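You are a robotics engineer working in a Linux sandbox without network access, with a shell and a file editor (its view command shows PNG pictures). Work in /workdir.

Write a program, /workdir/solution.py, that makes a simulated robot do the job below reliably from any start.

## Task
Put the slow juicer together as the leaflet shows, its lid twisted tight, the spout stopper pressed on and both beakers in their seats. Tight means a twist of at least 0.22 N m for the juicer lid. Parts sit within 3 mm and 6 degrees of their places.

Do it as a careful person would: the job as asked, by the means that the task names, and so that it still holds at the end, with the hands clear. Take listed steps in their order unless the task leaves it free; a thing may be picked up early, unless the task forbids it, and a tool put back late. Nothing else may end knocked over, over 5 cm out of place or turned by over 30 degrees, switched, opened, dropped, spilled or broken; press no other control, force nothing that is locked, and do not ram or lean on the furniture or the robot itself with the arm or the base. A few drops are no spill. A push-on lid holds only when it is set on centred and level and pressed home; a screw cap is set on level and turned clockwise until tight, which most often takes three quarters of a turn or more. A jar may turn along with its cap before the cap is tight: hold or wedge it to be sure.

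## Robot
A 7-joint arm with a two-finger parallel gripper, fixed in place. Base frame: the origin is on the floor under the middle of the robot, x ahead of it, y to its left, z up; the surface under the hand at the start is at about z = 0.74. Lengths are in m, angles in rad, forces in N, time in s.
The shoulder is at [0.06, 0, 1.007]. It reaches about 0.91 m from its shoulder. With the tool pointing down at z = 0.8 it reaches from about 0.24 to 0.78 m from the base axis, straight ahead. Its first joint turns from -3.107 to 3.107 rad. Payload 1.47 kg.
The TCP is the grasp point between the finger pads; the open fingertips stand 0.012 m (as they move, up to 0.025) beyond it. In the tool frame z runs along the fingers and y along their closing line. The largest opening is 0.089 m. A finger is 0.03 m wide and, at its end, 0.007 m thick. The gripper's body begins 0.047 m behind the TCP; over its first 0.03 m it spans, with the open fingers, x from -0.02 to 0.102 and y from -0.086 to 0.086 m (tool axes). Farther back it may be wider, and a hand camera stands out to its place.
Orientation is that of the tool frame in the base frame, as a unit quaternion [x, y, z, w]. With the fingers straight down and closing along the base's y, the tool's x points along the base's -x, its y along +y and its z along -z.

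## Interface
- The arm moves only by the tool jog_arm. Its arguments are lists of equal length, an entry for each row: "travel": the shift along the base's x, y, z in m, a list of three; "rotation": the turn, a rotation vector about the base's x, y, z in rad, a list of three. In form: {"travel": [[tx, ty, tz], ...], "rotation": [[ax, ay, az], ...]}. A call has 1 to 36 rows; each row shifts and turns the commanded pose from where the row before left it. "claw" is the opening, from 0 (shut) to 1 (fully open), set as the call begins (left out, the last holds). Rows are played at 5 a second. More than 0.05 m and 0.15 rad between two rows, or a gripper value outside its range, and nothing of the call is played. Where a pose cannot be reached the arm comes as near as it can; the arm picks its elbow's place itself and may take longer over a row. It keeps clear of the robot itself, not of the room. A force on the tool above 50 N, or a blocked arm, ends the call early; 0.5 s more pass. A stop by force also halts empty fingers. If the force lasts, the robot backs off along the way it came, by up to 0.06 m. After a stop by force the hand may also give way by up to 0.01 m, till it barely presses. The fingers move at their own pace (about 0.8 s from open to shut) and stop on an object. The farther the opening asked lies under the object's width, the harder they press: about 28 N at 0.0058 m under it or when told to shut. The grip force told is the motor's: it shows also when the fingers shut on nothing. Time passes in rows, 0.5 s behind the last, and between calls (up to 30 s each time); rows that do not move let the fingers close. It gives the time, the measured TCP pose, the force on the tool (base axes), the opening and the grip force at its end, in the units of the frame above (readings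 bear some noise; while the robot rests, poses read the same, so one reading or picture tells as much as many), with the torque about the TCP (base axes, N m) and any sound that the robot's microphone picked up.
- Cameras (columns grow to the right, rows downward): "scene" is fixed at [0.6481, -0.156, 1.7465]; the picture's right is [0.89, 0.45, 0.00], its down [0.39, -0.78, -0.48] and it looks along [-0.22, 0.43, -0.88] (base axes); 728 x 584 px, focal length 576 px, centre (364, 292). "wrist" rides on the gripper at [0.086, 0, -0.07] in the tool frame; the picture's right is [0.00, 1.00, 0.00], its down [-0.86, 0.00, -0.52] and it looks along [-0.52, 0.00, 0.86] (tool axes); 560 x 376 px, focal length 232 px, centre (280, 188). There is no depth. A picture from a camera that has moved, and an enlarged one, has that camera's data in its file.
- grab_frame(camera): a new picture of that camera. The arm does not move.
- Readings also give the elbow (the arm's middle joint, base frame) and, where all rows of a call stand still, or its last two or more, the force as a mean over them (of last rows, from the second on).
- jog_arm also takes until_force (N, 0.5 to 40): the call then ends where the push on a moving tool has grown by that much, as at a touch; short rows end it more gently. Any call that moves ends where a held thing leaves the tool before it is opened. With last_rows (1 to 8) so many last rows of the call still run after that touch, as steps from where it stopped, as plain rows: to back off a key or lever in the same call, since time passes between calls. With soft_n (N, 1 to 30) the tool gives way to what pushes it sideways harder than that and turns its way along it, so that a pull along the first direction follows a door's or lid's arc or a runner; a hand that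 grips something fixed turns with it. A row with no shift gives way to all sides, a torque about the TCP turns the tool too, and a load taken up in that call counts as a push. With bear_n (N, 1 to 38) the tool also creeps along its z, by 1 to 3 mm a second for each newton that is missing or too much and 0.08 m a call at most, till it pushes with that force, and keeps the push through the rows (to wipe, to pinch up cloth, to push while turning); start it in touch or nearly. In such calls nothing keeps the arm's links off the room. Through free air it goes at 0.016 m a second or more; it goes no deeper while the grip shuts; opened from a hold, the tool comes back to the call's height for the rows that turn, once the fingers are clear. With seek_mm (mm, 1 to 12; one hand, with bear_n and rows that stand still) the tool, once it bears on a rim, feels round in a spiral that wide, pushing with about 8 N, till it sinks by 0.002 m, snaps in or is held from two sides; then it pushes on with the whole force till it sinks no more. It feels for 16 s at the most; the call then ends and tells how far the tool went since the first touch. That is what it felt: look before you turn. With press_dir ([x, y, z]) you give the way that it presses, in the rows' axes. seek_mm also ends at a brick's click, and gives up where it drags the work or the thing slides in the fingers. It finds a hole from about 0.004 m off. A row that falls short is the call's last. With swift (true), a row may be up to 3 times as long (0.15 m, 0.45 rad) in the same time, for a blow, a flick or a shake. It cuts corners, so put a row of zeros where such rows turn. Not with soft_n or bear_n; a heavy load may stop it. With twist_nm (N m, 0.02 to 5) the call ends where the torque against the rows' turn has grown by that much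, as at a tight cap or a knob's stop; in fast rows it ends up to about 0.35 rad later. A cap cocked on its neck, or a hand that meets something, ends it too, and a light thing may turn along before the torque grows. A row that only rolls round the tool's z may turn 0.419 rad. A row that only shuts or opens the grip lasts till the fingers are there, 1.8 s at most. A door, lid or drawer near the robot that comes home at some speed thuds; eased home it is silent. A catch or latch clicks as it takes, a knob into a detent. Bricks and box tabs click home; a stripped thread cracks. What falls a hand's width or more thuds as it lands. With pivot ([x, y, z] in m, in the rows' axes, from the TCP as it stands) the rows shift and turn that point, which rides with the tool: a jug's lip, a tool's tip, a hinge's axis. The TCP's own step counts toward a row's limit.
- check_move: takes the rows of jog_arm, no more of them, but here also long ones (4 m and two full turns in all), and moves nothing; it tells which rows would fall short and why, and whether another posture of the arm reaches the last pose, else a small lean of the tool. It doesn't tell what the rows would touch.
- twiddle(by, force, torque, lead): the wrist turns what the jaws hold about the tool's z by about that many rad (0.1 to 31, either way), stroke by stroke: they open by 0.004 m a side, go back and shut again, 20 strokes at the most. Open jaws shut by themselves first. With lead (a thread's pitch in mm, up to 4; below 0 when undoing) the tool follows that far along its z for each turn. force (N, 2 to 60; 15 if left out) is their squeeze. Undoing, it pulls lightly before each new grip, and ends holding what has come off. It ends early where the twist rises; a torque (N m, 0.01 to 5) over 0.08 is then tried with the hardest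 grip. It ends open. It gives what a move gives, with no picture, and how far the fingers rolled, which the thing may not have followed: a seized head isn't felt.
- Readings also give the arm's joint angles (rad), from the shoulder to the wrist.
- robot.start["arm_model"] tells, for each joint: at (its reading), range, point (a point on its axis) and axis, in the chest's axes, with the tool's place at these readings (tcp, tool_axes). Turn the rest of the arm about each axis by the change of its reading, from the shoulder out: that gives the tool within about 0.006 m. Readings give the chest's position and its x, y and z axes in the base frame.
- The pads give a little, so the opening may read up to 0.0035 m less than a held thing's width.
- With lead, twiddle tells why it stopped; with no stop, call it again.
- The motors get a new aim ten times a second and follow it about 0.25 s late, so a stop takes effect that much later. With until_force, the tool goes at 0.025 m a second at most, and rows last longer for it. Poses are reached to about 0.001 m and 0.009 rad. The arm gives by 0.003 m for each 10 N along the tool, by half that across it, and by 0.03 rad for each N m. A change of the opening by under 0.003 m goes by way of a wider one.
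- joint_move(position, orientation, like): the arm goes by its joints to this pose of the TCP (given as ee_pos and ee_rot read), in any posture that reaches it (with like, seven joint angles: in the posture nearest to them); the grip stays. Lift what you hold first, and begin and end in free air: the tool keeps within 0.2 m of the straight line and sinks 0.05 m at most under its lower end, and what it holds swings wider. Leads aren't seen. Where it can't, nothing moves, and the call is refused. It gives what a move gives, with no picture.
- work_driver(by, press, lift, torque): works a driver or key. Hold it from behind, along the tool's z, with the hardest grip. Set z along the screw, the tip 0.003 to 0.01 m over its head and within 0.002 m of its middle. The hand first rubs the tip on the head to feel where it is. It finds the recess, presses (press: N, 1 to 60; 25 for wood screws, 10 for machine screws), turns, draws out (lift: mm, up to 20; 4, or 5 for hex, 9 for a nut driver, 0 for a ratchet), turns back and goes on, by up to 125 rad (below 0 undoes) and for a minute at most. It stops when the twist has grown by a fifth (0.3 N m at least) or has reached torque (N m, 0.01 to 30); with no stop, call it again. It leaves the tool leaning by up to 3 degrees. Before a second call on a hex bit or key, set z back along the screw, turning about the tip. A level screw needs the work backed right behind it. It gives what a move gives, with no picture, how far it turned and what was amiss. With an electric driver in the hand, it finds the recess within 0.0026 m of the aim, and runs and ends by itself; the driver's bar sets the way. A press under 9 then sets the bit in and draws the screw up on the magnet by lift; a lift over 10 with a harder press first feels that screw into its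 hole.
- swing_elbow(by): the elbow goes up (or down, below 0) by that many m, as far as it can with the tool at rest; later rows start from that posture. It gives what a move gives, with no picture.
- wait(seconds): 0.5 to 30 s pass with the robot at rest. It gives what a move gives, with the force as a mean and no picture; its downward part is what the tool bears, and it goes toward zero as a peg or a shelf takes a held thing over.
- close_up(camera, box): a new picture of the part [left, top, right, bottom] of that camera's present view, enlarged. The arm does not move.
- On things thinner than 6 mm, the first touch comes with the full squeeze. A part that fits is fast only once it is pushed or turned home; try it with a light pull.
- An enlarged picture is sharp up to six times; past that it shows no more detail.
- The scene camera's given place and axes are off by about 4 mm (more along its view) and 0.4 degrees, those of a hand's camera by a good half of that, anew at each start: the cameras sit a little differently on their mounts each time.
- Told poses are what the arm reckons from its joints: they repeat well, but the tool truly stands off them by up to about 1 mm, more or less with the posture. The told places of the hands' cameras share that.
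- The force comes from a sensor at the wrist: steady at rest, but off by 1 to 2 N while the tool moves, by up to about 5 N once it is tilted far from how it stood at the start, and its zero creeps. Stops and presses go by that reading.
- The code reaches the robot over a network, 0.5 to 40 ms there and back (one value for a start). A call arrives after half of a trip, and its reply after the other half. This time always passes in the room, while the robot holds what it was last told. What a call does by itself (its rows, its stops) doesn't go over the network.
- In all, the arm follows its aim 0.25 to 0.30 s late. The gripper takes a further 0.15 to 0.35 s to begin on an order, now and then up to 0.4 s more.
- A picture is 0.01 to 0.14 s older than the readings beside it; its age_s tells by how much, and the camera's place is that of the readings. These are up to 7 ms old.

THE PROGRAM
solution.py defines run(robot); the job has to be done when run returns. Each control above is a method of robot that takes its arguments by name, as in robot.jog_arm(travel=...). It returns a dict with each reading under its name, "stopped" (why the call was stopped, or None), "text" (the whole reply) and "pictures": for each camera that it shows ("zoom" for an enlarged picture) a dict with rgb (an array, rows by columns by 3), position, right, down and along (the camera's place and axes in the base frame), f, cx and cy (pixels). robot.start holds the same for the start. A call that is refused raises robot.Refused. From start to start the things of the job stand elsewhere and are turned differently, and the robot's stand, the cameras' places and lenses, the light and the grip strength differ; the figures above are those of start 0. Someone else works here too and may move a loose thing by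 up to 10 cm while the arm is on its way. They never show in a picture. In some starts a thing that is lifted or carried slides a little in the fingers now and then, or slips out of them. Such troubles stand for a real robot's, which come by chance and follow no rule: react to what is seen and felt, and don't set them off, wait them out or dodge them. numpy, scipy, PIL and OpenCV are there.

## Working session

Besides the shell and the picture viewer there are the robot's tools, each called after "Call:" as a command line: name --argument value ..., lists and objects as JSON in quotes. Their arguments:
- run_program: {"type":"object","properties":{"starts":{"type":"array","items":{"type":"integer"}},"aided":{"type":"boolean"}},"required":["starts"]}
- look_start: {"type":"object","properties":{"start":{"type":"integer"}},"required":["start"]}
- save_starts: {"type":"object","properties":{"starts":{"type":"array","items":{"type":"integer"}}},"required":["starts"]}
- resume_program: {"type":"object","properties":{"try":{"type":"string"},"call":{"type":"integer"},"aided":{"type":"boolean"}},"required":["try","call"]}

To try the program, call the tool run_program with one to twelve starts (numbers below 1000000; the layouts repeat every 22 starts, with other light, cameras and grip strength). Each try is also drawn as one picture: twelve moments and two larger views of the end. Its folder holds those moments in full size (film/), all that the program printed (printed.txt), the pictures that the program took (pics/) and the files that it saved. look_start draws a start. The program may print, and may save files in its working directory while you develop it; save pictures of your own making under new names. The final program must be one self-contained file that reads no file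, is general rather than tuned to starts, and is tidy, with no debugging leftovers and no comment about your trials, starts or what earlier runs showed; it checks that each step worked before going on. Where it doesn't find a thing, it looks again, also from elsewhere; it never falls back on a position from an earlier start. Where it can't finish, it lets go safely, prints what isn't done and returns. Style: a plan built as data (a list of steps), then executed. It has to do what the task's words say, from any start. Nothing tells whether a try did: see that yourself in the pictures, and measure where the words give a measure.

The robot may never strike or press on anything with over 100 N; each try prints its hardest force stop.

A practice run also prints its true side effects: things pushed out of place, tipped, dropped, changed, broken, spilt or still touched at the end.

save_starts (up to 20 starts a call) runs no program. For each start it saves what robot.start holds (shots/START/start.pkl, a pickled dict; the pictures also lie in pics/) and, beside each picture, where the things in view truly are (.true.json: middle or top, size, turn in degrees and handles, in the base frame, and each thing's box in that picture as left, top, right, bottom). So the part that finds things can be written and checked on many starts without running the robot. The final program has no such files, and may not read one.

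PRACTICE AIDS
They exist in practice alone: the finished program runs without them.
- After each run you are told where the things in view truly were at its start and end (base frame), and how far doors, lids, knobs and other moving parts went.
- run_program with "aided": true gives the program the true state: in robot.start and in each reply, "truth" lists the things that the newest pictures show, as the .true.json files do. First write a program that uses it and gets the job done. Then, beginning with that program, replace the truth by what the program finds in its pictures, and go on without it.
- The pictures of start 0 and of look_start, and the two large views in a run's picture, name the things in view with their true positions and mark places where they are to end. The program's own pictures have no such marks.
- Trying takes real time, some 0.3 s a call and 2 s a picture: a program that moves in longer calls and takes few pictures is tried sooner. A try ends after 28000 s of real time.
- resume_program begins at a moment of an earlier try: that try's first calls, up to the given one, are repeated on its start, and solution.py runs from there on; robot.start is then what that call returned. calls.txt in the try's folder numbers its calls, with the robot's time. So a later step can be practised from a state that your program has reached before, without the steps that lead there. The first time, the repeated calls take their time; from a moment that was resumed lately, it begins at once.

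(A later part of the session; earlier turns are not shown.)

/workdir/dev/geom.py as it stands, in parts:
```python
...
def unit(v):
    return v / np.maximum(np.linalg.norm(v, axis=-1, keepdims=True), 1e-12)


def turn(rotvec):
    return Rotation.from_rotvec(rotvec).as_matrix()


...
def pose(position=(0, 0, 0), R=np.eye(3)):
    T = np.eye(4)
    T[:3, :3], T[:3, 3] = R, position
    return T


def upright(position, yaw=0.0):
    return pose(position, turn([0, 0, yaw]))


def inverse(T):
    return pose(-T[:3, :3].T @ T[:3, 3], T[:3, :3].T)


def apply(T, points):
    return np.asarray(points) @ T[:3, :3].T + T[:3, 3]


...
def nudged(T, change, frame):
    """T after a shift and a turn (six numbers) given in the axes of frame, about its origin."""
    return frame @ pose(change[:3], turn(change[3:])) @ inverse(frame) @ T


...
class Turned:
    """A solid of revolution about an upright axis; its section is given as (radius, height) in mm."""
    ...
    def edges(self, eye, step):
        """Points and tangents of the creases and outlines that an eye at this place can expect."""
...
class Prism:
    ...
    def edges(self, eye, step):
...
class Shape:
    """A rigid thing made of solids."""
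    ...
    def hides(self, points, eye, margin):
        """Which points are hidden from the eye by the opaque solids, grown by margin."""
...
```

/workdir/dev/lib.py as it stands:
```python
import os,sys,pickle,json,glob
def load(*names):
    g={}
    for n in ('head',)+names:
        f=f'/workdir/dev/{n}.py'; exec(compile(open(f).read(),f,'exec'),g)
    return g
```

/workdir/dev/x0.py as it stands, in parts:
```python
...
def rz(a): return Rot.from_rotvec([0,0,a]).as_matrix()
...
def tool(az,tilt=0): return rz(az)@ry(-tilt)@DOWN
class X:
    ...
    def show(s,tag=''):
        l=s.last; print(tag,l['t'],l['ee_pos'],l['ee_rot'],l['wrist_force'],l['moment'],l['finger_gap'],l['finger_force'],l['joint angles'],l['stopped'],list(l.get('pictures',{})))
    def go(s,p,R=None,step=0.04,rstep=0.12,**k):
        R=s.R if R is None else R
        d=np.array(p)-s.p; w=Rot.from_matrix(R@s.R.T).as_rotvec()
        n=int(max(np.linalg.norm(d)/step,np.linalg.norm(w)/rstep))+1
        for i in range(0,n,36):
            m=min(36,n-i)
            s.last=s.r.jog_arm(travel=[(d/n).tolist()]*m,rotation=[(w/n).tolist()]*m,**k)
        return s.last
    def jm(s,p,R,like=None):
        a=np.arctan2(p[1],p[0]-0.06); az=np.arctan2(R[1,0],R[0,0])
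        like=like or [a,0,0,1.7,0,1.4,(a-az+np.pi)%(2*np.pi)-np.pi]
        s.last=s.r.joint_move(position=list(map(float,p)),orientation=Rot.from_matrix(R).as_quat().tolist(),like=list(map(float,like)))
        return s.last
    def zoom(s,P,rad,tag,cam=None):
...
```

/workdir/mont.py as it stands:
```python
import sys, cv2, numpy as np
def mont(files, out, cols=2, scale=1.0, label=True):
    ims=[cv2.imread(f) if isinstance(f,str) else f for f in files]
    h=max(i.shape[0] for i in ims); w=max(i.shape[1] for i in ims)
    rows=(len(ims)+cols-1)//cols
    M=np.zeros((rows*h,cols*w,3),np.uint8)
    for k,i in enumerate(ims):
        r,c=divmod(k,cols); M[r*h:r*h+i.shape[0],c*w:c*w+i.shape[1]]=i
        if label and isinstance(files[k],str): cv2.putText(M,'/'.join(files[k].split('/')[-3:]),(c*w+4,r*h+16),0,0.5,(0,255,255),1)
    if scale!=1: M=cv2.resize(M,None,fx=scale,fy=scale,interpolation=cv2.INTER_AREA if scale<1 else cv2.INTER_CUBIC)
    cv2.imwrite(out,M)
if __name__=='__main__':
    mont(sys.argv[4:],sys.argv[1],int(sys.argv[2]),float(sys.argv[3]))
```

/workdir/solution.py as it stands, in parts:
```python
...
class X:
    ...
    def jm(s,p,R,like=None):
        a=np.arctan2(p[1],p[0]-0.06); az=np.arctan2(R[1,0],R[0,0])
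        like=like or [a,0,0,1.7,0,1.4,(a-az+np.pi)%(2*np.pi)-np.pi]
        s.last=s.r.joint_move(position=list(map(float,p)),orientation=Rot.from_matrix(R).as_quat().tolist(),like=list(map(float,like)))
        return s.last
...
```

```bash
cd /workdir
cat > dev/vision.py <<'EOF'
# ---------------------------------------------------------------- pictures

CAMERA_MOUNT = pose([0.0856, 0.0, -0.0693], turn([0, -0.5436, 0]) @ turn([0, 0, np.pi / 2]))


class View:
    """A picture with the pose of its camera; blinds are (shape, pose) of things that may hide others."""

    def __init__(self, picture, correction=np.eye(4), blinds=()):
        axes = Rotation.from_matrix(np.c_[picture["right"], picture["down"], picture["along"]]).as_matrix()
        self.told = pose(picture["position"], axes)
        self.camera = self.told @ correction
        self.tool = self.told @ inverse(CAMERA_MOUNT)
        self.f = picture["f"]
        self.centre = np.array([picture["cx"], picture["cy"]]) - 0.5
        self.rgb = np.asarray(picture["rgb"], np.float32)
        self.size = np.array(self.rgb.shape[1::-1])
        self.blinds = list(blinds)
        r, g, b = np.moveaxis(np.sqrt(self.rgb + 4), -1, 0)
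        self.tones = cv2.GaussianBlur(np.dstack([(r + g + b) / 3, 2 * (r - g), 2 * (b - g)]), (0, 0), 0.8)
        self._slopes = {}

    @property
    def eye(self):
        return self.camera[:3, 3]

    def project(self, points, camera=None):
        camera = self.camera if camera is None else camera
        p = (points - camera[:3, 3]) @ camera[:3, :3]
        return self.centre + self.f * p[..., :2] / np.maximum(p[..., 2:], 1e-3)

    def contains(self, pixels, border=0):
        return np.all((pixels >= border) & (pixels <= self.size - 1 - border), -1)

    def scale(self, point):
        """Pixels per metre at this point."""
        return self.f / max((point - self.eye) @ self.camera[:3, 2], 0.02)

    def slopes(self, blur):
        """How the tones change along the columns and along the rows."""
        blur = round(blur * 2) / 2
        if blur not in self._slopes:
            smooth = cv2.GaussianBlur(self.tones, (0, 0), blur)
            self._slopes[blur] = [cv2.Sobel(smooth, -1, *d, scale=np.hypot(blur, 1.5) * 2.5 / 8)
                                  for d in ((1, 0), (0, 1))]
        return self._slopes[blur]

    def trace(self, shape, T, step=None):
        """The edge points of a shape that this view should show (in the shape's frame), with their normals."""
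        eye = apply(inverse(T), self.eye)
        step = step or max(5 / self.scale(apply(T, shape.middle)), shape.radius / 60)
        points, tangents = shape.edges(eye, step)
        keep = self.contains(self.project(apply(T, points)), 4)
        keep[keep] = ~shape.hides(points[keep], eye, -0.3 * MM)
        for other, place in self.blinds:
            into = inverse(place)
            keep[keep] = ~other.hides(apply(into @ T, points[keep]), apply(into, self.eye), 0.8 * MM)
        points, tangents = points[keep], tangents[keep]
        ahead = unit(self.project(apply(T, points + 0.2 * MM * tangents)) - self.project(apply(T, points)))
        return points, np.c_[-ahead[:, 1], ahead[:, 0]]

    def match(self, pixels, normals, reach):
        """The edge next to each pixel along its normal: where it is and how sure that is."""
        if not len(pixels):
            return pixels, np.zeros(0)
        across = np.arange(-int(reach) - 3, int(reach) + 3.1, 0.5)
        tangents = np.c_[normals[:, 1], -normals[:, 0]]
        middle = pixels[:, None] + across[:, None] * normals[:, None]
        profile = np.mean([sample(self.tones, middle + k * tangents[:, None]) for k in (-4, -2, 0, 2, 4)], 0)
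        rise = np.linalg.norm(profile[:, 4:] - profile[:, :-4], axis=2)
        across = across[3:-3]
        left, mid, right = rise[:, :-2], rise[:, 1:-1], rise[:, 2:]
        sure = mid ** 2 / (mid ** 2 + FAINT ** 2)
        merit = np.where((mid >= left) & (mid > right), sure * mid ** 0.3 * np.exp(-(across / reach) ** 2), 0)
        rows, best = np.arange(len(pixels)), merit.argmax(1)
        left, mid, right = left[rows, best], mid[rows, best], right[rows, best]
        offset = across[best] + np.clip(0.25 * (right - left) / np.maximum(2 * mid - left - right, 1e-6), -0.5, 0.5)
        return pixels + offset[:, None] * normals, np.where(merit[rows, best] > 0, sure[rows, best], 0)


FAINT = 0.2


def sample(image, pixels):
    pixels = np.asarray(pixels, np.float32)
    return cv2.remap(image, pixels[..., 0], pixels[..., 1], cv2.INTER_LINEAR, borderMode=cv2.BORDER_REPLICATE)


def edge_scores(view, shape, T, candidates, blur):
    """How well the shape's edges lie on the picture's at each candidate pose near T."""
    points, normals = view.trace(shape, T)
    if len(points) < 10:
        return np.zeros(len(candidates))
    some = slice(None, None, len(points) // 350 + 1)
    points, normals = points[some], normals[some].astype(np.float32)
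    du, dv = view.slopes(max(0.5, blur * view.scale(apply(T, shape.middle))))
    scores = []
    for chunk in np.array_split(candidates, len(candidates) // 1000 + 1):
        pixels = view.project(points @ chunk[:, :3, :3].transpose(0, 2, 1) + chunk[:, None, :3, 3])
        a, b = sample(du, pixels), sample(dv, pixels)
        across = np.linalg.norm(a * normals[:, :1] + b * normals[:, 1:], axis=2)
        along = np.linalg.norm(a * normals[:, 1:] - b * normals[:, :1], axis=2)
        scores.append(np.mean((across - along) / (across + along + 3 * FAINT) * view.contains(pixels), 1))
    return np.concatenate(scores)


def search(view, shape, T, frame, spans, step):
    """The best pose on a grid round T; spans are shifts and turns in the axes of frame."""
    lever = max(np.linalg.norm(apply(T, shape.middle) - frame[:3, 3]), 0.7 * shape.radius)
    steps = np.r_[[step] * 3, [step / lever] * 3]
    axes = [np.arange(-(n := int(round(span / s))), n + 1) * s for span, s in zip(spans, steps)]
    grid = np.stack(np.meshgrid(*axes), -1).reshape(-1, 6)
    moves = np.tile(np.eye(4), (len(grid), 1, 1))
    moves[:, :3, :3], moves[:, :3, 3] = turn(grid[:, 3:]), grid[:, :3]
    candidates = frame @ moves @ inverse(frame) @ T
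    return candidates[edge_scores(view, shape, T, candidates, 0.5 * step).argmax()]


def edge_terms(view, shape, T, reach):
    """Matches the shape's edges; gives their misfit (m) as a function of the poses, and their weights."""
    points, normals = view.trace(shape, T)
    scale = view.scale(apply(T, shape.middle))
    found, sure = view.match(view.project(apply(T, points)), normals, max(reach * scale, 1.5))

    def misfit(place, camera=None):
        return np.sum((view.project(apply(place, points), camera) - found) * normals, 1) / scale

    return misfit, sure, max(reach, 1.5 / scale)


def solve(misfits, weights, reach, sigmas, start):
    """Robust least squares: the numbers that fit best, each held near zero by its sigma."""
    x = start.copy()
    free = np.flatnonzero(sigmas)
    for _ in range(3):
        r = misfits(x)
        J = np.stack([(misfits(x + 1e-5 * np.eye(len(x))[i]) - r) / 1e-5 for i in free], 1)
        w = weights / (1 + (r / (0.3 * reach)) ** 2) ** 2 / (1.0 * MM) ** 2
        prior = 1 / sigmas[free] ** 2
        x[free] -= np.linalg.solve(J.T @ (J * w[:, None]) + np.diag(prior), J.T @ (w * r) + prior * x[free])
    return x


def refine(views, shape, T, frame, sigmas, reaches=(2 * MM, 1.2 * MM, 0.7 * MM)):
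    """The pose near T whose edges fit the views best, and the share of its edges that were found."""
    x, sigmas = np.zeros(6), np.array(sigmas, float)
    for reach in reaches:
        terms = [edge_terms(view, shape, nudged(T, x, frame), reach) for view in views]
        weights = np.concatenate([t[1] for t in terms])
        if len(weights) < 12:
            return T, 0.0
        reach = max(t[2] for t in terms)

        def misfits(change):
            return np.concatenate([t[0](nudged(T, change, frame)) for t in terms])

        x = solve(misfits, weights, reach, sigmas, x)
    return nudged(T, x, frame), float(np.mean(weights * (np.abs(misfits(x)) < 0.5 * reach)))

EOF
cat > dev/off.py <<'EOF'
import sys; sys.path[:0]=['/workdir','/workdir/dev']
from lib import *
from mont import mont
globals().update(load(*os.environ.get('MODS','geom vision').split()))
np.set_printoptions(precision=2,suppress=True,linewidth=200)
def bright(rgb):
    im=np.asarray(rgb,np.float32); return np.ascontiguousarray(np.clip(255*(im/np.percentile(im,99.5))**0.7,0,255).astype(np.uint8)[...,::-1])
def overlay(v,items,s=1.5,txt=None):
    im=cv2.resize(bright(v.rgb),None,fx=s,fy=s,interpolation=cv2.INTER_CUBIC)
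    for k,(shape,T) in enumerate(items):
        p,n=v.trace(shape,T)
        for u in (v.project(apply(T,p))+0.5)*s-0.5:
            cv2.circle(im,(int(u[0]*16),int(u[1]*16)),14,[(255,0,255),(0,255,255),(0,0,255),(255,255,0)][k%4],-1,cv2.LINE_AA,4)
    if txt: cv2.putText(im,txt,(4,18),0,0.55,(0,255,255),2)
    return im
def ring(r0,r1,z0,z1,**k): return Turned([(r0,z0),(r1,z0),(r1,z1),(r0,z1)],**k)
def hough(views,T,rmax,zmax,cx=0,cy=0,cell=0.25):
    r=np.arange(1,rmax,cell)*MM; z=np.arange(-3,zmax,cell)*MM; t=np.linspace(0,2*np.pi,120,endpoint=False)
    o=np.c_[np.cos(t),np.sin(t),0*t]; H=np.zeros((len(z),len(r)))
    for v in views:
        du,dv=v.slopes(0.5)
        for i,zz in enumerate(z):
            P=r[:,None,None]*o+[cx*MM,cy*MM,zz]; u=v.project(apply(T,P)); a=unit(v.project(apply(T,P+1e-4*np.cross(UP,o)))-u)
            A,B=sample(du,u),sample(dv,u)
            ac=np.linalg.norm(-A*a[...,1:]+B*a[...,:1],axis=2); al=np.linalg.norm(A*a[...,:1]+B*a[...,1:],axis=2)
            H[i]+=np.mean(np.maximum(ac-2*al,0)/(ac+0.8)*v.contains(u),1)
    return r,z,H/len(views)
EOF
cat > tmp/cal.py <<'EOF'
exec(open('/workdir/dev/off.py').read())
L=pickle.load(open('runs/004_start1/views.pkl','rb'))
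V=[View(l['pic']) for l in L]
print(V[0].tool, L[0]['ee_pos'])
items={
 'pb':(Shape(Turned([(0,0),(32,0),(36,80),(33.5,80),(29.5,3),(0,3)])),[0.518,0.111],range(10,14)),
 'ring':(Shape(ring(10.5,16,0,12)),[0.678,0.315],range(26,30)),
 'hop':(Shape(ring(42.5,45,39.9,40)),[0.063,0.597],range(42,46)),
 'bas':(Shape(ring(38,41,81.9,82)),[0.6,0.203],range(34,38)),
 'cage':(Shape(ring(42,46,58,66)),[0.783,0.26],range(30,34)),
}
ims=[]
for k,(s,xy,idx) in items.items():
    for i in idx:
        T=upright(xy+[0.74]); T=search(V[i],s,T,T,[.006,.006,0,0,0,0],0.001); T,q=refine([V[i]],s,T,T,[.01,.01,0,0,0,0])
        print(k,i,(T[:2,3]-xy)*1e3,round(q,2))
    ims.append(overlay(V[idx[2]],[(s,upright(xy+[0.74]))],1))
mont(ims,'tmp/a.png',3)
EOF
python3 tmp/cal.py
```

```text
[[ 0.7   0.71 -0.    0.44]
 [ 0.71 -0.7  -0.    0.4 ]
 [-0.   -0.   -1.    1.04]
 [ 0.    0.    0.    1.  ]] [0.444, 0.3955, 1.0352]
pb 10 [3.56 1.93] 0.58
pb 11 [-2.13  0.32] 0.64
pb 12 [-0.89  0.52] 0.57
pb 13 [ 0.63 -1.35] 0.66
ring 26 [3.56 2.6 ] 0.82
ring 27 [-1.83 -0.15] 0.82
ring 28 [-1.34  0.54] 0.78
ring 29 [ 1.05 -1.39] 0.78
hop 42 [0.52 4.16] 0.53
hop 43 [ 0.18 -2.42] 0.42
hop 44 [-0.35 -1.37] 0.41
hop 45 [2.68 0.35] 0.49
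bas 34 [3.28 2.17] 0.85
bas 35 [-1.53  0.12] 0.72
bas 36 [-1.52  0.58] 0.75
bas 37 [ 0.52 -1.11] 0.71
cage 30 [2.81 1.23] 0.41
cage 31 [-3.66 -1.08] 0.33
cage 32 [-2.5   0.75] 0.3
cage 33 [ 0.51 -4.28] 0.33
```

```bash
cd /workdir; cat > tmp/cal.py <<'EOF'
exec(open('/workdir/dev/off.py').read())
L=pickle.load(open('runs/004_start1/views.pkl','rb'))
V=[View(l['pic']) for l in L]
def disc(r,z): return Shape(Turned([(0,z-0.01),(r-0.5,z-0.01),(r,z),(0,z)],clear=False))
items={
 'pb':(disc(36,80),[0.518,0.111],range(10,14)),
 'ring':(Shape(ring(10.5,16,0,12)),[0.678,0.315],range(26,30)),
 'hop':(disc(45,40),[0.063,0.597],range(42,46)),
 'bas':(disc(41,82),[0.6,0.203],range(34,38)),
}
x=np.zeros(6+3*len(items)); x[1]=0.002
sig=np.r_[[.003]*3,[.004]*3,[.01,.01,.0005]*len(items)]
C=lambda x: pose(x[:3],turn(x[3:6]))
def P(x,j,xy): return upright(np.r_[xy,0.74]+x[6+3*j:9+3*j])
for reach in (3,2,1.2,0.7,0.5):
    terms=[]
    for j,(k,(s,xy,idx)) in enumerate(items.items()):
        for i in idx:
            V[i].camera=V[i].told@C(x); terms.append((j,xy,i,edge_terms(V[i],s,P(x,j,xy),reach*MM)))
    f=lambda x: np.concatenate([t[0](P(x,j,xy),V[i].told@C(x)) for j,xy,i,t in terms])
    x=solve(f,np.concatenate([t[3][1] for t in terms]),reach*MM,sig,x)
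    print(x*1e3, np.median(np.abs(f(x)))*1e3)
for j,xy,i,t in terms:
    s=list(items.values())[j][0]; T=P(x,j,xy); V[i].camera=V[i].told@C(x)
    T2,q=refine([V[i]],s,T,T,[.01,.01,.01,0,0,0],[.7*MM]*2); T3,q=refine([V[i]],s,T,T,[.01,.01,0,0,0,0],[.7*MM]*2);print(i,(T2-T)[:3,3]*1e3,(T3-T)[:2,3]*1e3,round(q,2))
pickle.dump(C(x),open('tmp/corr4.pkl','wb'))
EOF
python3 tmp/cal.py
```

```text
[ 0.05  2.77  2.58  3.15  1.38 -2.17  0.35  0.62 -0.17  0.5   0.78 -0.    0.55  0.52  0.27  0.36  0.71 -0.07] 0.1780245872686666
[ 0.09  2.38  3.49  1.22  1.43 -1.96  0.56  0.73 -0.2   0.58  0.88  0.21  0.58  0.73  0.19  0.24  0.72 -0.14] 0.14120912946402978
[ 0.16  2.39  3.7   1.12  1.15 -1.91  0.54  0.73 -0.2   0.57  0.86  0.24  0.59  0.72  0.2   0.27  0.77 -0.18] 0.11010111371049017
[ 0.24  2.41  3.8   1.17  0.84 -1.84  0.53  0.71 -0.19  0.55  0.83  0.17  0.6   0.71  0.2   0.3   0.83 -0.12] 0.09120959639830915
[ 0.28  2.4   3.83  1.13  0.66 -1.81  0.52  0.7  -0.18  0.54  0.82  0.12  0.61  0.7   0.2   0.31  0.88 -0.09] 0.08559792491724333
10 [0.   0.02 0.03] [-0.    0.01] 0.99
11 [ 0.13  0.16 -0.56] [-0.22  0.14] 0.95
12 [ 0.46 -0.3  -0.25] [ 0.22 -0.2 ] 0.93
13 [ 0.03  0.07 -0.15] [ 0.02 -0.04] 0.93
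26 [ 0.03 -0.    0.14] [ 0.02 -0.01] 0.88
27 [ 0.56  0.11 -1.08] [ 0.04 -0.01] 0.84
28 [ 1.4  -0.28 -2.  ] [-0.16 -0.04] 0.71
29 [-0.05  0.37 -0.45] [-0.05  0.11] 0.81
42 [ 0.   -0.    0.01] [ 0. -0.] 0.99
43 [ 0.02 -0.09  0.19] [ 0.04 -0.01] 0.99
44 [-0.19 -0.2   0.2 ] [-0.09 -0.07] 0.99
45 [ 0.13 -0.04  0.34] [-0.04  0.04] 0.99
34 [-0.47 -0.42 -1.08] [-0.23 -0.06] 0.6
35 [ 0.96 -0.03 -1.2 ] [0.2  0.19] 0.56
36 [ 1.46 -0.66 -1.63] [ 0.09 -0.14] 0.63
37 [-0.1   0.67 -1.13] [-0.05  0.1 ] 0.68
```

```bash
cd /workdir; cat > tmp/h.py <<'EOF'
exec(open('/workdir/dev/off.py').read())
L=pickle.load(open('runs/004_start1/views.pkl','rb')); C=pickle.load(open('tmp/corr4.pkl','rb'))
V=[View(l['pic'],C) for l in L]
def disc(r,z): return Shape(Turned([(0,z-0.01),(r-0.5,z-0.01),(r,z),(0,z)],clear=False))
items={
 'base':(disc(5.5,151),[0.444,0.395],range(0,6),68,155),
 'jb':(disc(36,80),[0.143,0.738],range(6,10),40,85),
 'sieve':(disc(28,31),[0.26,0.358],range(14,18),42,36),
 'bowl':(disc(53,55),[0.25,0.617],range(18,22),58,60),
 'ring':(disc(16,12),[0.678,0.315],range(26,30),20,16),
 'cage':(disc(47,66),[0.783,0.26],range(30,34),52,70),
 'bas':(disc(41,82),[0.6,0.203],range(34,38),45,86),
 'aug':(disc(8,84),[0.562,0.002],range(38,42),36,88),
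 'hop':(disc(45,40),[0.063,0.597],range(42,46),50,45),
 'push':(Shape(Turned([(0,0),(13,0),(13,46),(19,46),(19,50),(10,50),(10,84),(8,86),(0,86)])),[0.798,0.097],range(46,50),24,90),
 'stop':(disc(10.5,19),[0.457,0.56],range(50,54),15,24),
 'lid':(disc(57,0),[0.164,0.477],range(54,58),62,104),
}
from scipy.ndimage import maximum_filter
out=[]
for k,(s,xy,idx,rm,zm) in items.items():
    vs=[V[i] for i in idx]; T=upright(np.r_[xy,0.74]+[0.0005,0.0007,0])
    if k=='bowl':
        T=search(vs[1],s,T,T,[.01,.01,0,0,0,0],.001)
    T,q=refine(vs,s,T,T,[.01,.01,0,0,0,0],[1.5*MM,1*MM,.7*MM])
    r,z,H=hough(vs,T,rm,zm)
    pk=np.argwhere((H==maximum_filter(H,(13,7)))&(H>0.12)); pk=sorted(pk,key=lambda p:-H[p[0],p[1]])[:16]
    print(k,(T[:2,3]-xy)*1e3,round(q,2),' '.join(f'({r[j]*1e3:.1f},{z[i]*1e3:.1f}):{H[i,j]:.2f}' for i,j in pk))
    im=cv2.applyColorMap((np.clip(H/H.max(),0,1)[::-1]*255).astype(np.uint8),cv2.COLORMAP_INFERNO)
    for zz in range(0,zm,10): y=len(z)-1-int((zz+3)*4); im[y,::4]=(0,255,0)
    for rr in range(10,rm,10): im[::4,int((rr-1)*4)]=(0,255,0)
    cv2.putText(im,k,(2,12),0,0.45,(255,255,255),1)
    out.append(np.pad(im,((620+16-im.shape[0],0),(0,4),(0,0))))
cv2.imwrite('tmp/a.png',np.hstack(out))
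EOF
python3 tmp/h.py
```

```text
base [0.45 0.57] 0.39 (60.5,124.0):0.55 (53.2,124.0):0.50 (4.8,151.8):0.40 (61.8,111.2):0.33 (56.0,132.0):0.27 (51.5,137.8):0.25 (50.5,115.2):0.24 (61.2,18.0):0.24 (64.8,99.8):0.24 (49.5,121.0):0.22 (53.5,116.0):0.21 (57.8,103.0):0.20 (61.5,86.5):0.20 (55.5,109.0):0.20 (62.2,38.5):0.20 (56.5,105.0):0.20
jb [0.24 0.97] 0.81 (36.0,80.0):0.27 (31.8,0.2):0.18 (32.5,2.5):0.17 (29.0,4.2):0.12
sieve [ 0.83 -0.66] 0.53 (38.0,22.8):0.44 (28.0,31.0):0.38 (26.0,34.0):0.36 (25.2,31.2):0.36 (24.0,28.2):0.32 (27.8,21.0):0.30 (26.2,24.0):0.28 (29.8,35.8):0.24 (39.5,15.5):0.22 (34.0,11.5):0.22 (30.5,31.2):0.20 (39.2,8.8):0.17 (17.8,9.0):0.17 (31.8,5.0):0.17 (30.2,1.0):0.17 (30.8,9.5):0.17
bowl [-1.39  2.44] 0.66 (9.8,18.5):0.42 (7.0,19.8):0.41 (9.2,3.8):0.37 (52.8,55.0):0.26 (52.0,0.2):0.22 (53.0,4.8):0.19 (6.0,8.8):0.18 (49.0,5.8):0.17 (3.8,11.5):0.14
ring [0.53 0.83] 0.95 (16.0,12.0):0.75 (10.5,12.5):0.72 (16.2,1.5):0.44 (10.2,3.5):0.40 (18.2,7.8):0.28 (8.2,7.8):0.26 (13.8,6.8):0.17
cage [0.73 0.44] 0.98 (47.0,66.0):0.65 (37.8,6.5):0.53 (47.8,4.0):0.53 (37.0,3.0):0.47 (42.0,54.8):0.43 (43.0,66.2):0.40 (44.2,69.0):0.40 (44.8,51.5):0.39 (38.0,59.0):0.38 (48.5,58.2):0.32 (40.8,62.5):0.32 (45.5,-2.5):0.30 (50.5,62.2):0.28 (41.2,13.0):0.25 (51.5,45.5):0.25 (36.0,18.8):0.24
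bas [0.28 0.83] 0.61 (40.8,81.8):0.45 (37.5,82.2):0.31 (39.5,60.0):0.25 (37.5,62.5):0.23 (40.8,63.2):0.21 (29.5,4.2):0.17 (30.0,0.8):0.16 (41.0,73.0):0.16 (42.8,68.0):0.14 (27.5,-2.5):0.14 (31.8,8.5):0.14
aug [0.75 0.81] 0.51 (8.2,83.8):0.48 (22.0,58.5):0.36 (28.5,45.5):0.34 (29.0,47.5):0.34 (29.0,42.8):0.32 (28.5,54.5):0.28 (25.0,53.0):0.27 (23.8,52.5):0.26 (27.8,58.2):0.26 (29.0,37.2):0.24 (28.2,33.5):0.24 (24.0,10.0):0.23 (24.2,63.2):0.20 (25.8,63.8):0.20 (29.0,24.5):0.18 (26.0,42.2):0.18
hop [0.61 0.73] 0.99 (15.8,17.5):0.77 (45.0,40.2):0.75 (42.0,40.5):0.29 (21.5,17.8):0.25 (41.2,44.5):0.23 (19.0,11.0):0.16 (23.2,-1.5):0.14 (21.8,7.2):0.13 (24.8,1.0):0.13 (18.0,2.0):0.12
push [0.53 0.89] 0.35 (19.0,47.5):0.44 (10.8,84.5):0.41 (14.5,1.8):0.21 (13.5,81.8):0.14 (11.2,75.0):0.13
stop [0.67 0.01] 0.76 (10.2,19.5):0.66 (10.5,1.8):0.39 (10.8,7.2):0.23 (13.8,11.2):0.15
lid [0.44 0.59] 0.25 (53.5,62.2):0.24 (57.8,2.3):0.16 (57.5,9.2):0.13 (16.5,58.5):0.13
```

View /workdir/tmp/a.png

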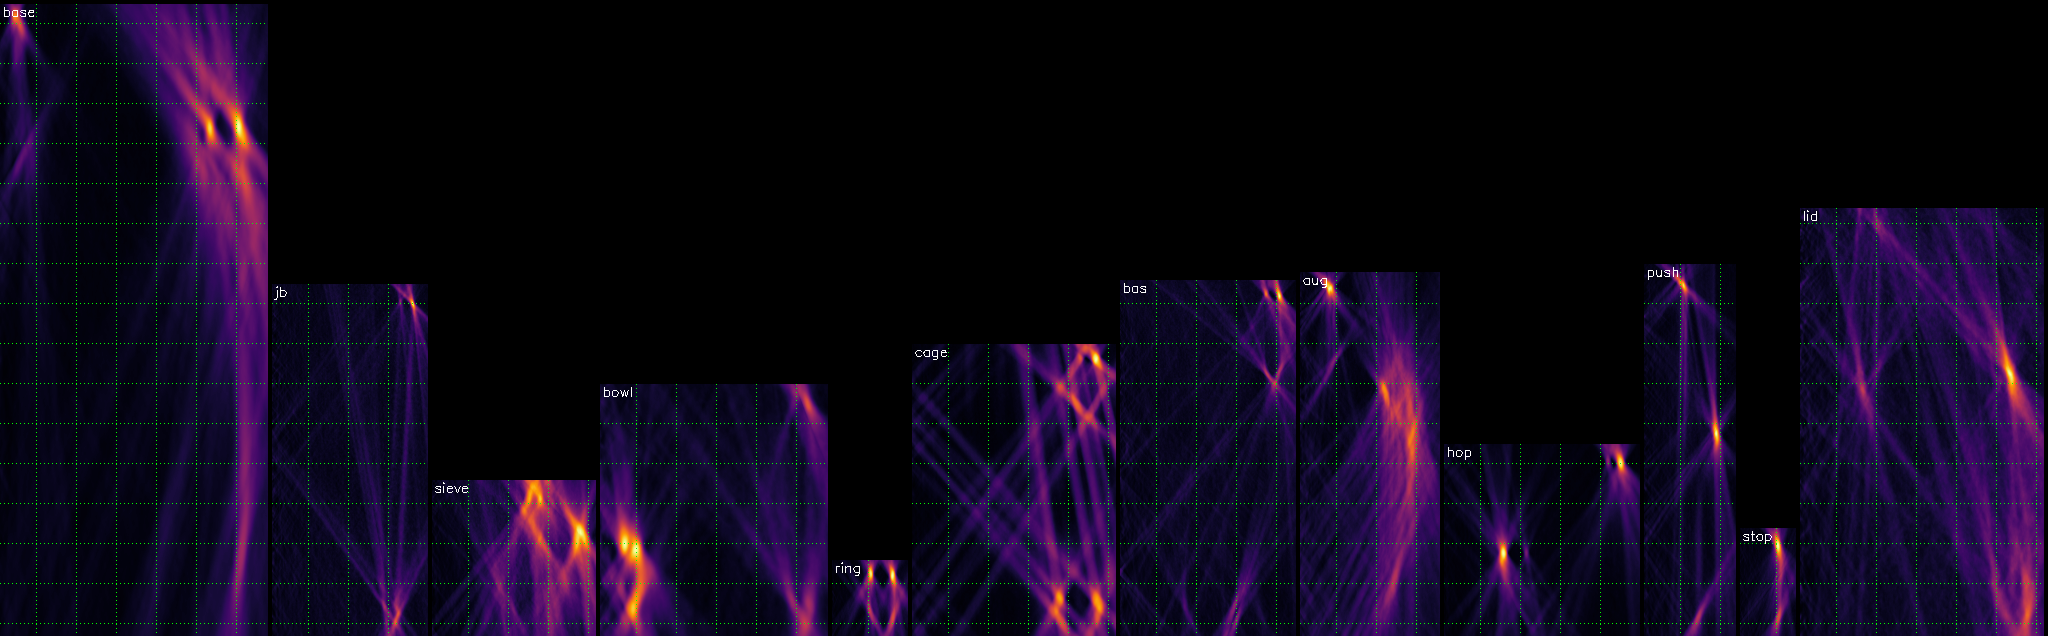

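```bash
cd /workdir; cat dev/x0.py > solution.py; cat >> solution.py <<'EOF'
def szoom(x,P,rad,tag):
    c=x.r.start['pictures']['scene']
    v=np.array(P)-c['position']; z=v@c['along']; u=c['cx']+c['f']*(v@c['right'])/z; w=c['cy']+c['f']*(v@c['down'])/z
    h=c['f']*rad/z; ww=h*728/584
    r=x.r.close_up(camera='scene',box=[int(b) for b in [max(0,u-ww),max(0,w-h),min(728,u+ww),min(584,w+h)]])
    x.log.append(dict(tag=tag,pic=r['pictures']['zoom'],ee_pos=x.last['ee_pos'],ee_rot=x.last['ee_rot'],gap=x.last['finger_gap']))
def run(robot):
    x=X(robot); T={t['name']:t for t in robot.start['truth']}
    def look(n,views,rad,off=(0,0,0)):
        t=T[n]; yaw=np.radians(t['yaw']); b=np.array(t['centre'])+rz(yaw)@off; a=np.arctan2(b[1],b[0]-0.06)
        for daz,z,back,tilt in views:
            R=tool(a+daz,tilt); p=np.r_[b[:2],z]+tool(a+daz)[:,0]*back
            try:
                x.jm(p+[0,0,0.05],R); x.go(p,R)
            except robot.Refused as e: print('ref',n,e); continue
            try: x.zoom(b,rad,n)
            except Exception as e: print(e)
            x.go(p+[0,0,0.05],R)
    for n in ('sealing ring','feed hopper'):
        look(n,[(0,0.9,-0.05,0),(2.9,0.9,0.03,0),(-1.5,0.9,0.05,0)],0.05)
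    look('juicer bowl',[(0,0.88,-0.06,0.1),(2.9,0.88,0.05,0),(-1.6,0.88,0.03,0),(1.6,0.88,0.03,0)],0.075)
    look('juicer bowl',[(0,0.86,-0.06,0.1),(2.9,0.86,0.05,0),(-1.6,0.86,0.03,0),(1.6,0.86,0.03,0)],0.03,(-0.075,0,-0.012))
    look('juicer bowl',[(0,0.86,-0.06,0.1),(2.9,0.86,0.05,0),(-1.6,0.86,0.03,0),(1.6,0.86,0.03,0)],0.03,(0.075,0,-0.012))
    for n in ('juicer lid','feed hopper','juice sieve','juicer auger','food pusher','spout stopper'):
        look(n,[(2.9,0.9,0.10,-0.3),(-2.4,0.9,0.10,-0.3)],max(T[n]['size'])*0.7)
    c=robot.start['pictures']['scene']; p=np.array([0.45,0.2,1.05]); a=np.arctan2(*(c['position'][:2]-p[:2])[::-1])
    # gripper, seen square on
    for az,claws in ((a,(1,0.5,0.1)),(a+np.pi/2,(1,))):
        v=p-c['position']; v/=np.linalg.norm(v); h=np.cross(v,[0,0,1]); h/=np.linalg.norm(h); z=np.cross(v,h)
        R=np.c_[-v,np.cross(z,-v),z] if az==a else np.c_[h,np.cross(z,h),z]
        try: x.jm(p,R)
        except robot.Refused as e: print('ref',e); continue
        for cl in claws:
            x.last=robot.jog_arm(travel=[[0,0,0]],rotation=[[0,0,0]],claw=cl); x.show('grip')
            szoom(x,p-R[:,2]*0.09,0.14,'grip')
    x.jm([0.45,0.2,1.0],tool(0.4))
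    for cl in (1,0.8,0.6,0.4,0.2,0.05):
        x.last=robot.jog_arm(travel=[[0,0,0]],rotation=[[0,0,0]],claw=cl); print(cl,x.last['finger_gap'],x.last['t'])
        x.log.append(dict(tag='fing',pic=robot.grab_frame(camera='wrist')['pictures']['wrist'],gap=x.last['finger_gap']))
    pickle.dump(x.log,open('views.pkl','wb'))
EOF
grep -o '"name": "juicer bowl[^}]*' shots/*/pics/000_scene.true.json | cut -c1-120 | sed -n '1,20p' | awk '{print $1,$5,$6}' | tr '\n' ' '
```

```text
shots/0/pics/000_scene.true.json:"name": [0.272, 0.785, shots/1/pics/000_scene.true.json:"name": [0.25, 0.617, shots/10/pics/000_scene.true.json:"name": [0.197, 0.815, shots/11/pics/000_scene.true.json:"name": [0.324, 0.596, shots/12/pics/000_scene.true.json:"name": [0.286, 0.742, shots/13/pics/000_scene.true.json:"name": [0.291, 0.778, shots/14/pics/000_scene.true.json:"name": [0.145, 0.793, shots/15/pics/000_scene.true.json:"name": [0.332, 0.725, shots/16/pics/000_scene.true.json:"name": [0.28, 0.679, shots/17/pics/000_scene.true.json:"name": [0.136, 0.797, shots/18/pics/000_scene.true.json:"name": [0.291, 0.722, shots/19/pics/000_scene.true.json:"name": [0.386, 0.692, shots/2/pics/000_scene.true.json:"name": [0.303, 0.723, shots/3/pics/000_scene.true.json:"name": [0.326, 0.738, shots/4/pics/000_scene.true.json:"name": [0.337, 0.657, shots/5/pics/000_scene.true.json:"name": [0.395, 0.752, shots/6/pics/000_scene.true.json:"name": [0.281, 0.717, shots/7/pics/000_scene.true.json:"name": [0.203, 0.81, shots/8/pics/000_scene.true.json:"name": [0.296, 0.756, shots/9/pics/000_scene.true.json:"name": [0.311, 0.636, 
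```

Call:
run_program --starts '[5]' --aided true

```text
start 5: the program ran to its end; ended at 153 s after 133 calls; force stops 0; side effects: none; picture: runs/005_start5/film.png
truly, at the start (base frame, m): juicer base middle [0.432, 0.38, 0.815], turned -37.0 degrees; juice beaker middle [0.268, 0.62, 0.78], turned -28.0 degrees; pulp beaker middle [0.724, 0.054, 0.78], turned 17.0 degrees; juice sieve middle [0.218, 0.332, 0.755], turned 124.0 degrees; juicer bowl middle [0.395, 0.752, 0.767], turned -97.0 degrees; pulp gate middle [0.394, 0.243, 0.762], turned -53.0 degrees; sealing ring middle [0.543, 0.05, 0.746], turned 42.0 degrees; wiper cage middle [0.7, 0.269, 0.773], turned -149.0 degrees; strainer basket middle [0.614, 0.165, 0.781], turned -29.0 degrees; juicer auger middle [0.435, 0.051, 0.782], turned 158.0 degrees; feed hopper middle [0.069, 0.63, 0.76], turned 13.0 degrees; food pusher middle [0.405, 0.157, 0.783], turned -11.0 degrees; spout stopper middle [0.294, 0.259, 0.75], turned -172.0 degrees; juicer lid middle [0.122, 0.436, 0.79], turned 136.0 degrees; small drying stand middle [0.394, 0.243, 0.746], turned -53.0 degrees; slow juicer leaflet middle [0.673, 0.548, 0.873], turned -45.0 degrees
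truly, at the end (base frame, m): juicer base middle [0.432, 0.38, 0.815], turned -37.0 degrees; pulp beaker middle [0.724, 0.054, 0.78], turned 17.0 degrees; juice sieve middle [0.218, 0.332, 0.755], turned 124.0 degrees; juicer bowl middle [0.395, 0.752, 0.767], turned -97.0 degrees; pulp gate middle [0.394, 0.243, 0.762], turned -53.0 degrees; sealing ring middle [0.543, 0.05, 0.746], turned 42.0 degrees; wiper cage middle [0.7, 0.269, 0.773], turned -149.0 degrees; strainer basket middle [0.614, 0.165, 0.781], turned -29.0 degrees; juicer auger middle [0.435, 0.051, 0.782], turned 158.0 degrees; feed hopper middle [0.069, 0.63, 0.76], turned 13.0 degrees; food pusher middle [0.405, 0.157, 0.783], turned -11.0 degrees; spout stopper middle [0.294, 0.259, 0.75], turned -172.0 degrees; juicer lid middle [0.122, 0.436, 0.79], turned 136.0 degrees; small drying stand middle [0.394, 0.243, 0.746], turned -53.0 degrees; slow juicer leaflet middle [0.673, 0.548, 0.873], turned -45.0 degrees
ref juicer bowl it found no way there; nothing moved
ref juicer bowl it found no way there; nothing moved
ref juicer bowl it found no way there; nothing moved
ref juicer bowl it found no way there; nothing moved
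ref juicer bowl it found no way there; nothing moved
ref juicer bowl it found no way there; nothing moved
ref juicer bowl it found no way there; nothing moved
ref juicer bowl it found no way there; nothing moved
ref juicer bowl it found no way there; nothing moved
ref juicer bowl it found no way there; nothing moved
grip 137.2 [0.4496, 0.2, 1.0503] [0.754, -0.487, 0.371, 0.237] [-0.8, -0.3, 1.7] [0.22, 0.01, 0.11] 0.0888 0.1 [0.813, 0.075, 0.087, 1.892, -0.792, 1.669, 2.175] None []
grip 138.7 [0.4496, 0.2, 1.0503] [0.754, -0.487, 0.371, 0.237] [-0.6, -0.4, 1.8] [0.24, 0.03, 0.09] 0.044 0.1 [0.813, 0.075, 0.087, 1.892, -0.792, 1.669, 2.175] None []
grip 140.1 [0.4496, 0.2, 1.0503] [0.754, -0.487, 0.371, 0.237] [-0.8, -0.3, 1.6] [0.21, 0.01, 0.11] 0.008 0.1 [0.813, 0.075, 0.087, 1.892, -0.792, 1.669, 2.175] None []
grip 144.4 [0.4498, 0.2, 1.0498] [0.877, 0.19, 0.093, 0.431] [-0.8, -0.3, 1.9] [0.24, 0.02, 0.12] 0.0888 0.1 [0.768, 0.077, 0.133, 1.888, -0.796, 1.672, 0.604] None []
1 0.0888 146.9
0.8 0.0708 148.1
0.6 0.0528 149.3
0.4 0.036 150.7
0.2 0.018 151.9
0.05 0.0036 153.1
```

```bash
cd /workdir; python3 - <<'EOF'
s=open('solution.py').read()
i=s.index("    for n in ('juicer lid','feed hopper','juice sieve'"); j=s.index("    pickle.dump(x.log")
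open('solution.py','w').write(s[:i]+s[j:])
EOF
cat > tmp/g.py <<'EOF'
exec(open('/workdir/dev/off.py').read())
L=pickle.load(open('runs/005_start5/views.pkl','rb'))
print([(i,l['tag']) for i,l in enumerate(L)])
ims=[]
for l in L:
    if l['tag']!='grip': continue
    v=View(l['pic']); T=pose(l['ee_pos'],Rotation.from_quat(l['ee_rot']).as_matrix())
    a,z=np.meshgrid(np.arange(-120,120,0.5),np.arange(-230,40,0.5))
    side=len(ims)==3
    P=np.stack([a if side else 0*a,0*a if side else a,z],-1)*MM
    im=bright(sample(v.rgb,v.project(apply(T,P))))
    for k in range(-120,120,20): im[::5,(k+120)*2]=(0,255,255 if k==0 else 0)
    for k in range(-220,40,20): im[(k+230)*2,::5]=(0,255,255 if k==0 else 0)
    ims.append(im)
mont(ims,'tmp/a.png',4)
mont([bright(l['pic']['rgb']) for l in L if l['tag'] in ('juicer lid','feed hopper','juice sieve','juicer auger','food pusher','spout stopper')][3::2]+[bright(l['pic']['rgb']) for l in L if l['tag']=='fing'][1::2],'tmp/b.png',3,0.9)
EOF
python3 tmp/g.py
```

```text
[(0, 'sealing ring'), (1, 'sealing ring'), (2, 'sealing ring'), (3, 'feed hopper'), (4, 'feed hopper'), (5, 'feed hopper'), (6, 'juicer bowl'), (7, 'juicer bowl'), (8, 'juicer lid'), (9, 'juicer lid'), (10, 'feed hopper'), (11, 'feed hopper'), (12, 'juice sieve'), (13, 'juice sieve'), (14, 'juicer auger'), (15, 'juicer auger'), (16, 'food pusher'), (17, 'food pusher'), (18, 'spout stopper'), (19, 'spout stopper'), (20, 'grip'), (21, 'grip'), (22, 'grip'), (23, 'grip'), (24, 'fing'), (25, 'fing'), (26, 'fing'), (27, 'fing'), (28, 'fing'), (29, 'fing')]
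```

View /workdir/tmp/a.png

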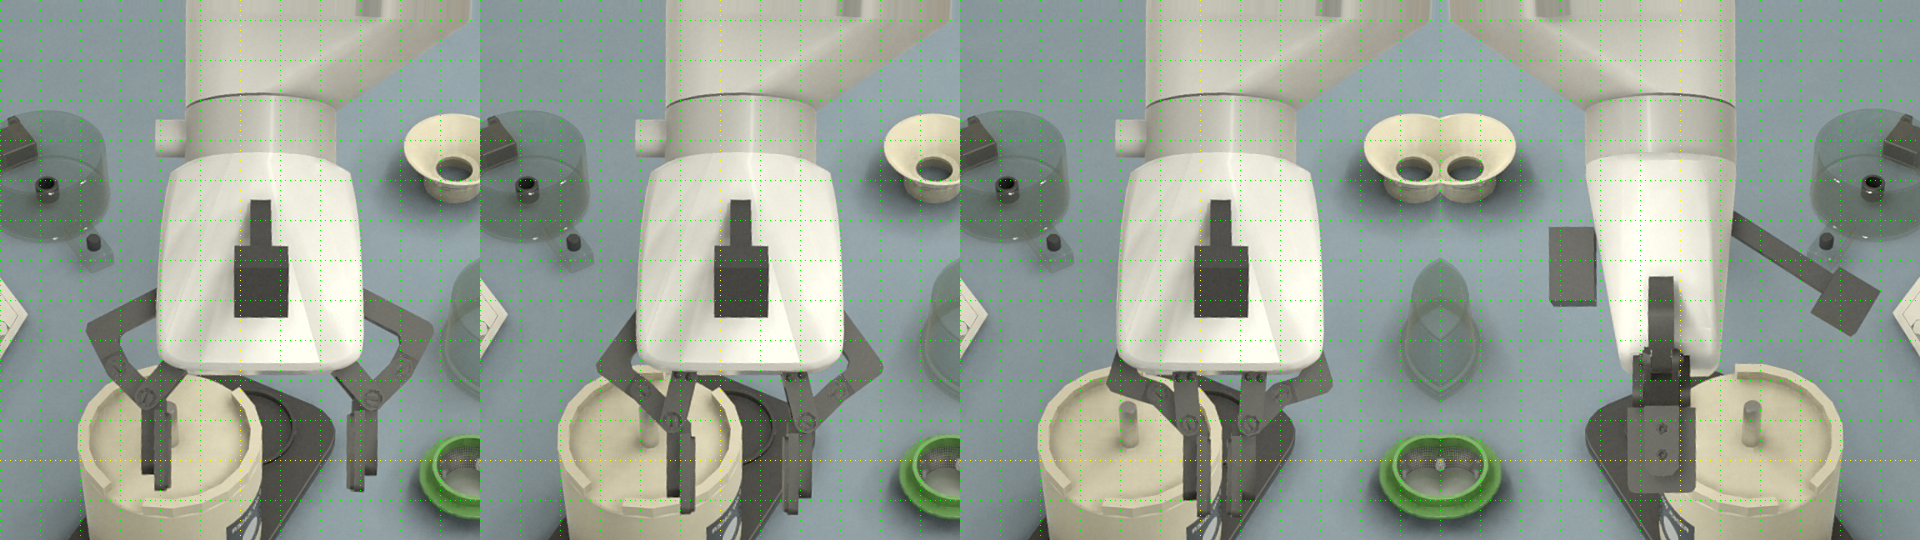

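View /workdir/tmp/b.png

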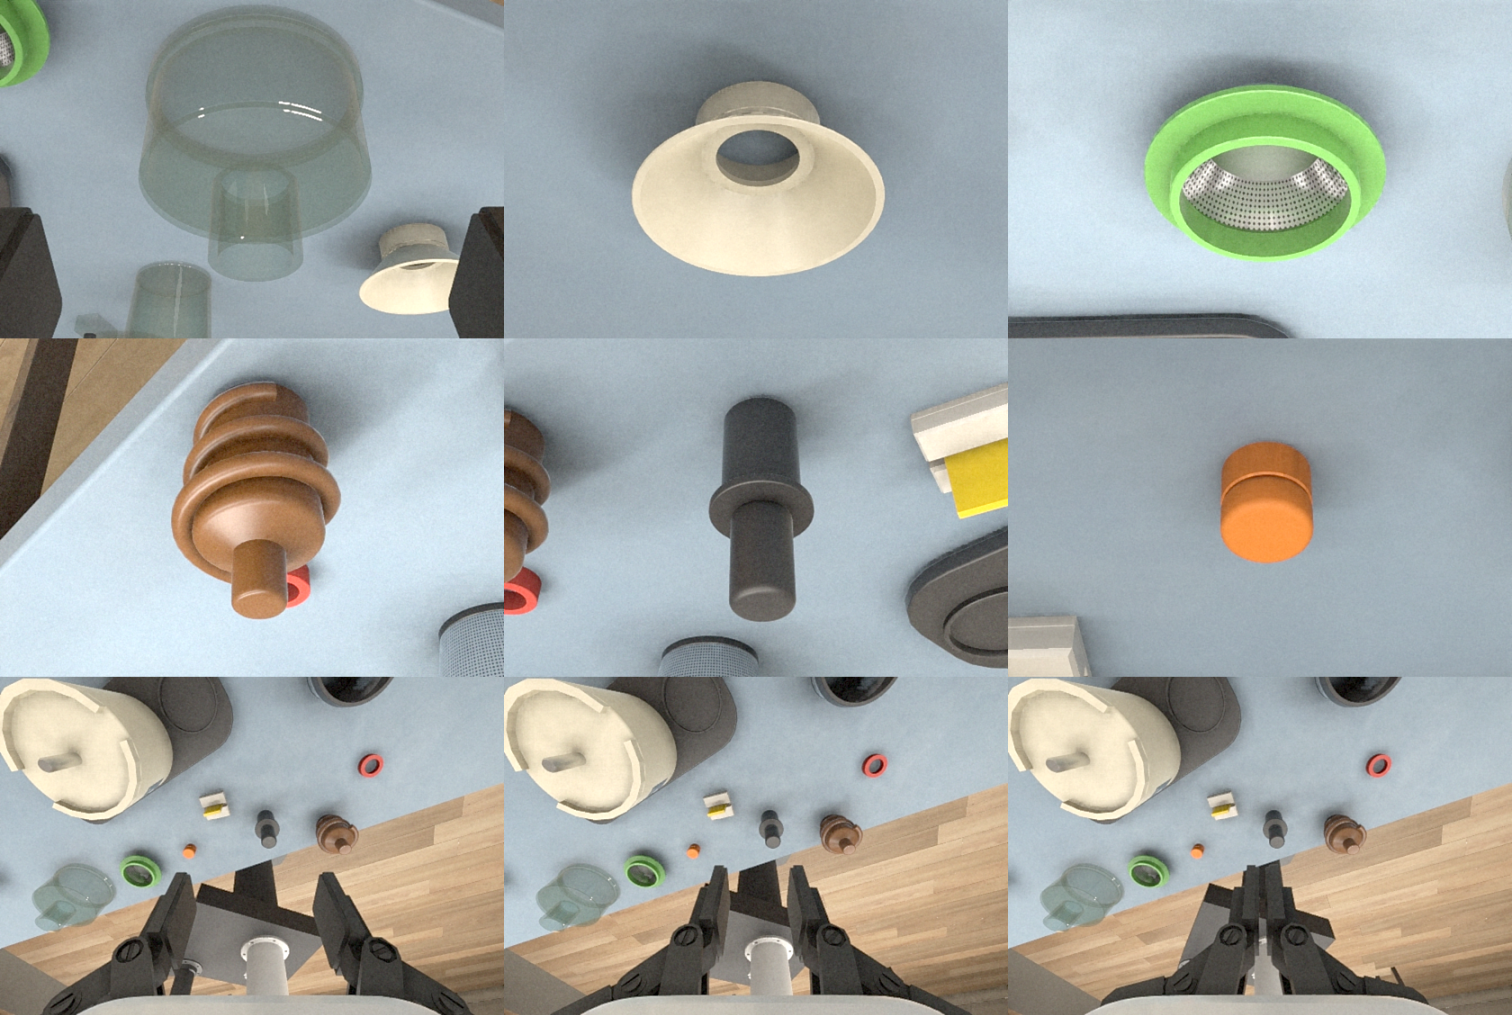

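Call:
run_program --starts '[11]' --aided true

```text
start 11: the program ran to its end; ended at 104 s after 86 calls; force stops 0; side effects: none; picture: runs/006_start11/film.png
truly, at the start (base frame, m): juicer base middle [0.482, 0.344, 0.815], turned -38.0 degrees; juice beaker middle [0.015, 0.641, 0.78], turned 140.0 degrees; pulp beaker middle [0.727, -0.005, 0.78], turned 127.0 degrees; juice sieve middle [0.309, 0.31, 0.755], turned -154.0 degrees; juicer bowl middle [0.324, 0.596, 0.767], turned -60.0 degrees; pulp gate middle [0.479, 0.174, 0.762], turned -57.0 degrees; sealing ring middle [0.346, 0.201, 0.746], turned -50.0 degrees; wiper cage middle [0.763, 0.303, 0.773], turned -34.0 degrees; strainer basket middle [0.61, 0.075, 0.781], turned -67.0 degrees; juicer auger middle [0.836, 0.184, 0.782], turned -28.0 degrees; feed hopper middle [0.066, 0.527, 0.76], turned -73.0 degrees; food pusher middle [0.451, 0.096, 0.783], turned -33.0 degrees; spout stopper middle [0.186, 0.311, 0.75], turned 128.0 degrees; juicer lid middle [0.213, 0.427, 0.79], turned -60.0 degrees; small drying stand middle [0.479, 0.174, 0.746], turned -57.0 degrees
truly, at the end (base frame, m): juicer base middle [0.482, 0.344, 0.815], turned -38.0 degrees; juice beaker middle [0.015, 0.641, 0.78], turned 140.0 degrees; juice sieve middle [0.309, 0.31, 0.755], turned -154.0 degrees; juicer bowl middle [0.324, 0.596, 0.767], turned -60.0 degrees; pulp gate middle [0.479, 0.174, 0.762], turned -57.0 degrees; sealing ring middle [0.346, 0.201, 0.746], turned -50.0 degrees; wiper cage middle [0.763, 0.303, 0.773], turned -34.0 degrees; juicer auger middle [0.836, 0.184, 0.782], turned -28.0 degrees; feed hopper middle [0.066, 0.527, 0.76], turned -73.0 degrees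; food pusher middle [0.451, 0.096, 0.783], turned -33.0 degrees; spout stopper middle [0.186, 0.311, 0.75], turned 128.0 degrees; juicer lid middle [0.213, 0.427, 0.79], turned -60.0 degrees; slow juicer leaflet middle [0.617, 0.587, 0.873], turned -43.0 degrees; small drying stand middle [0.479, 0.174, 0.746], turned -57.0 degrees
ref sealing ring it found no way there; nothing moved
```

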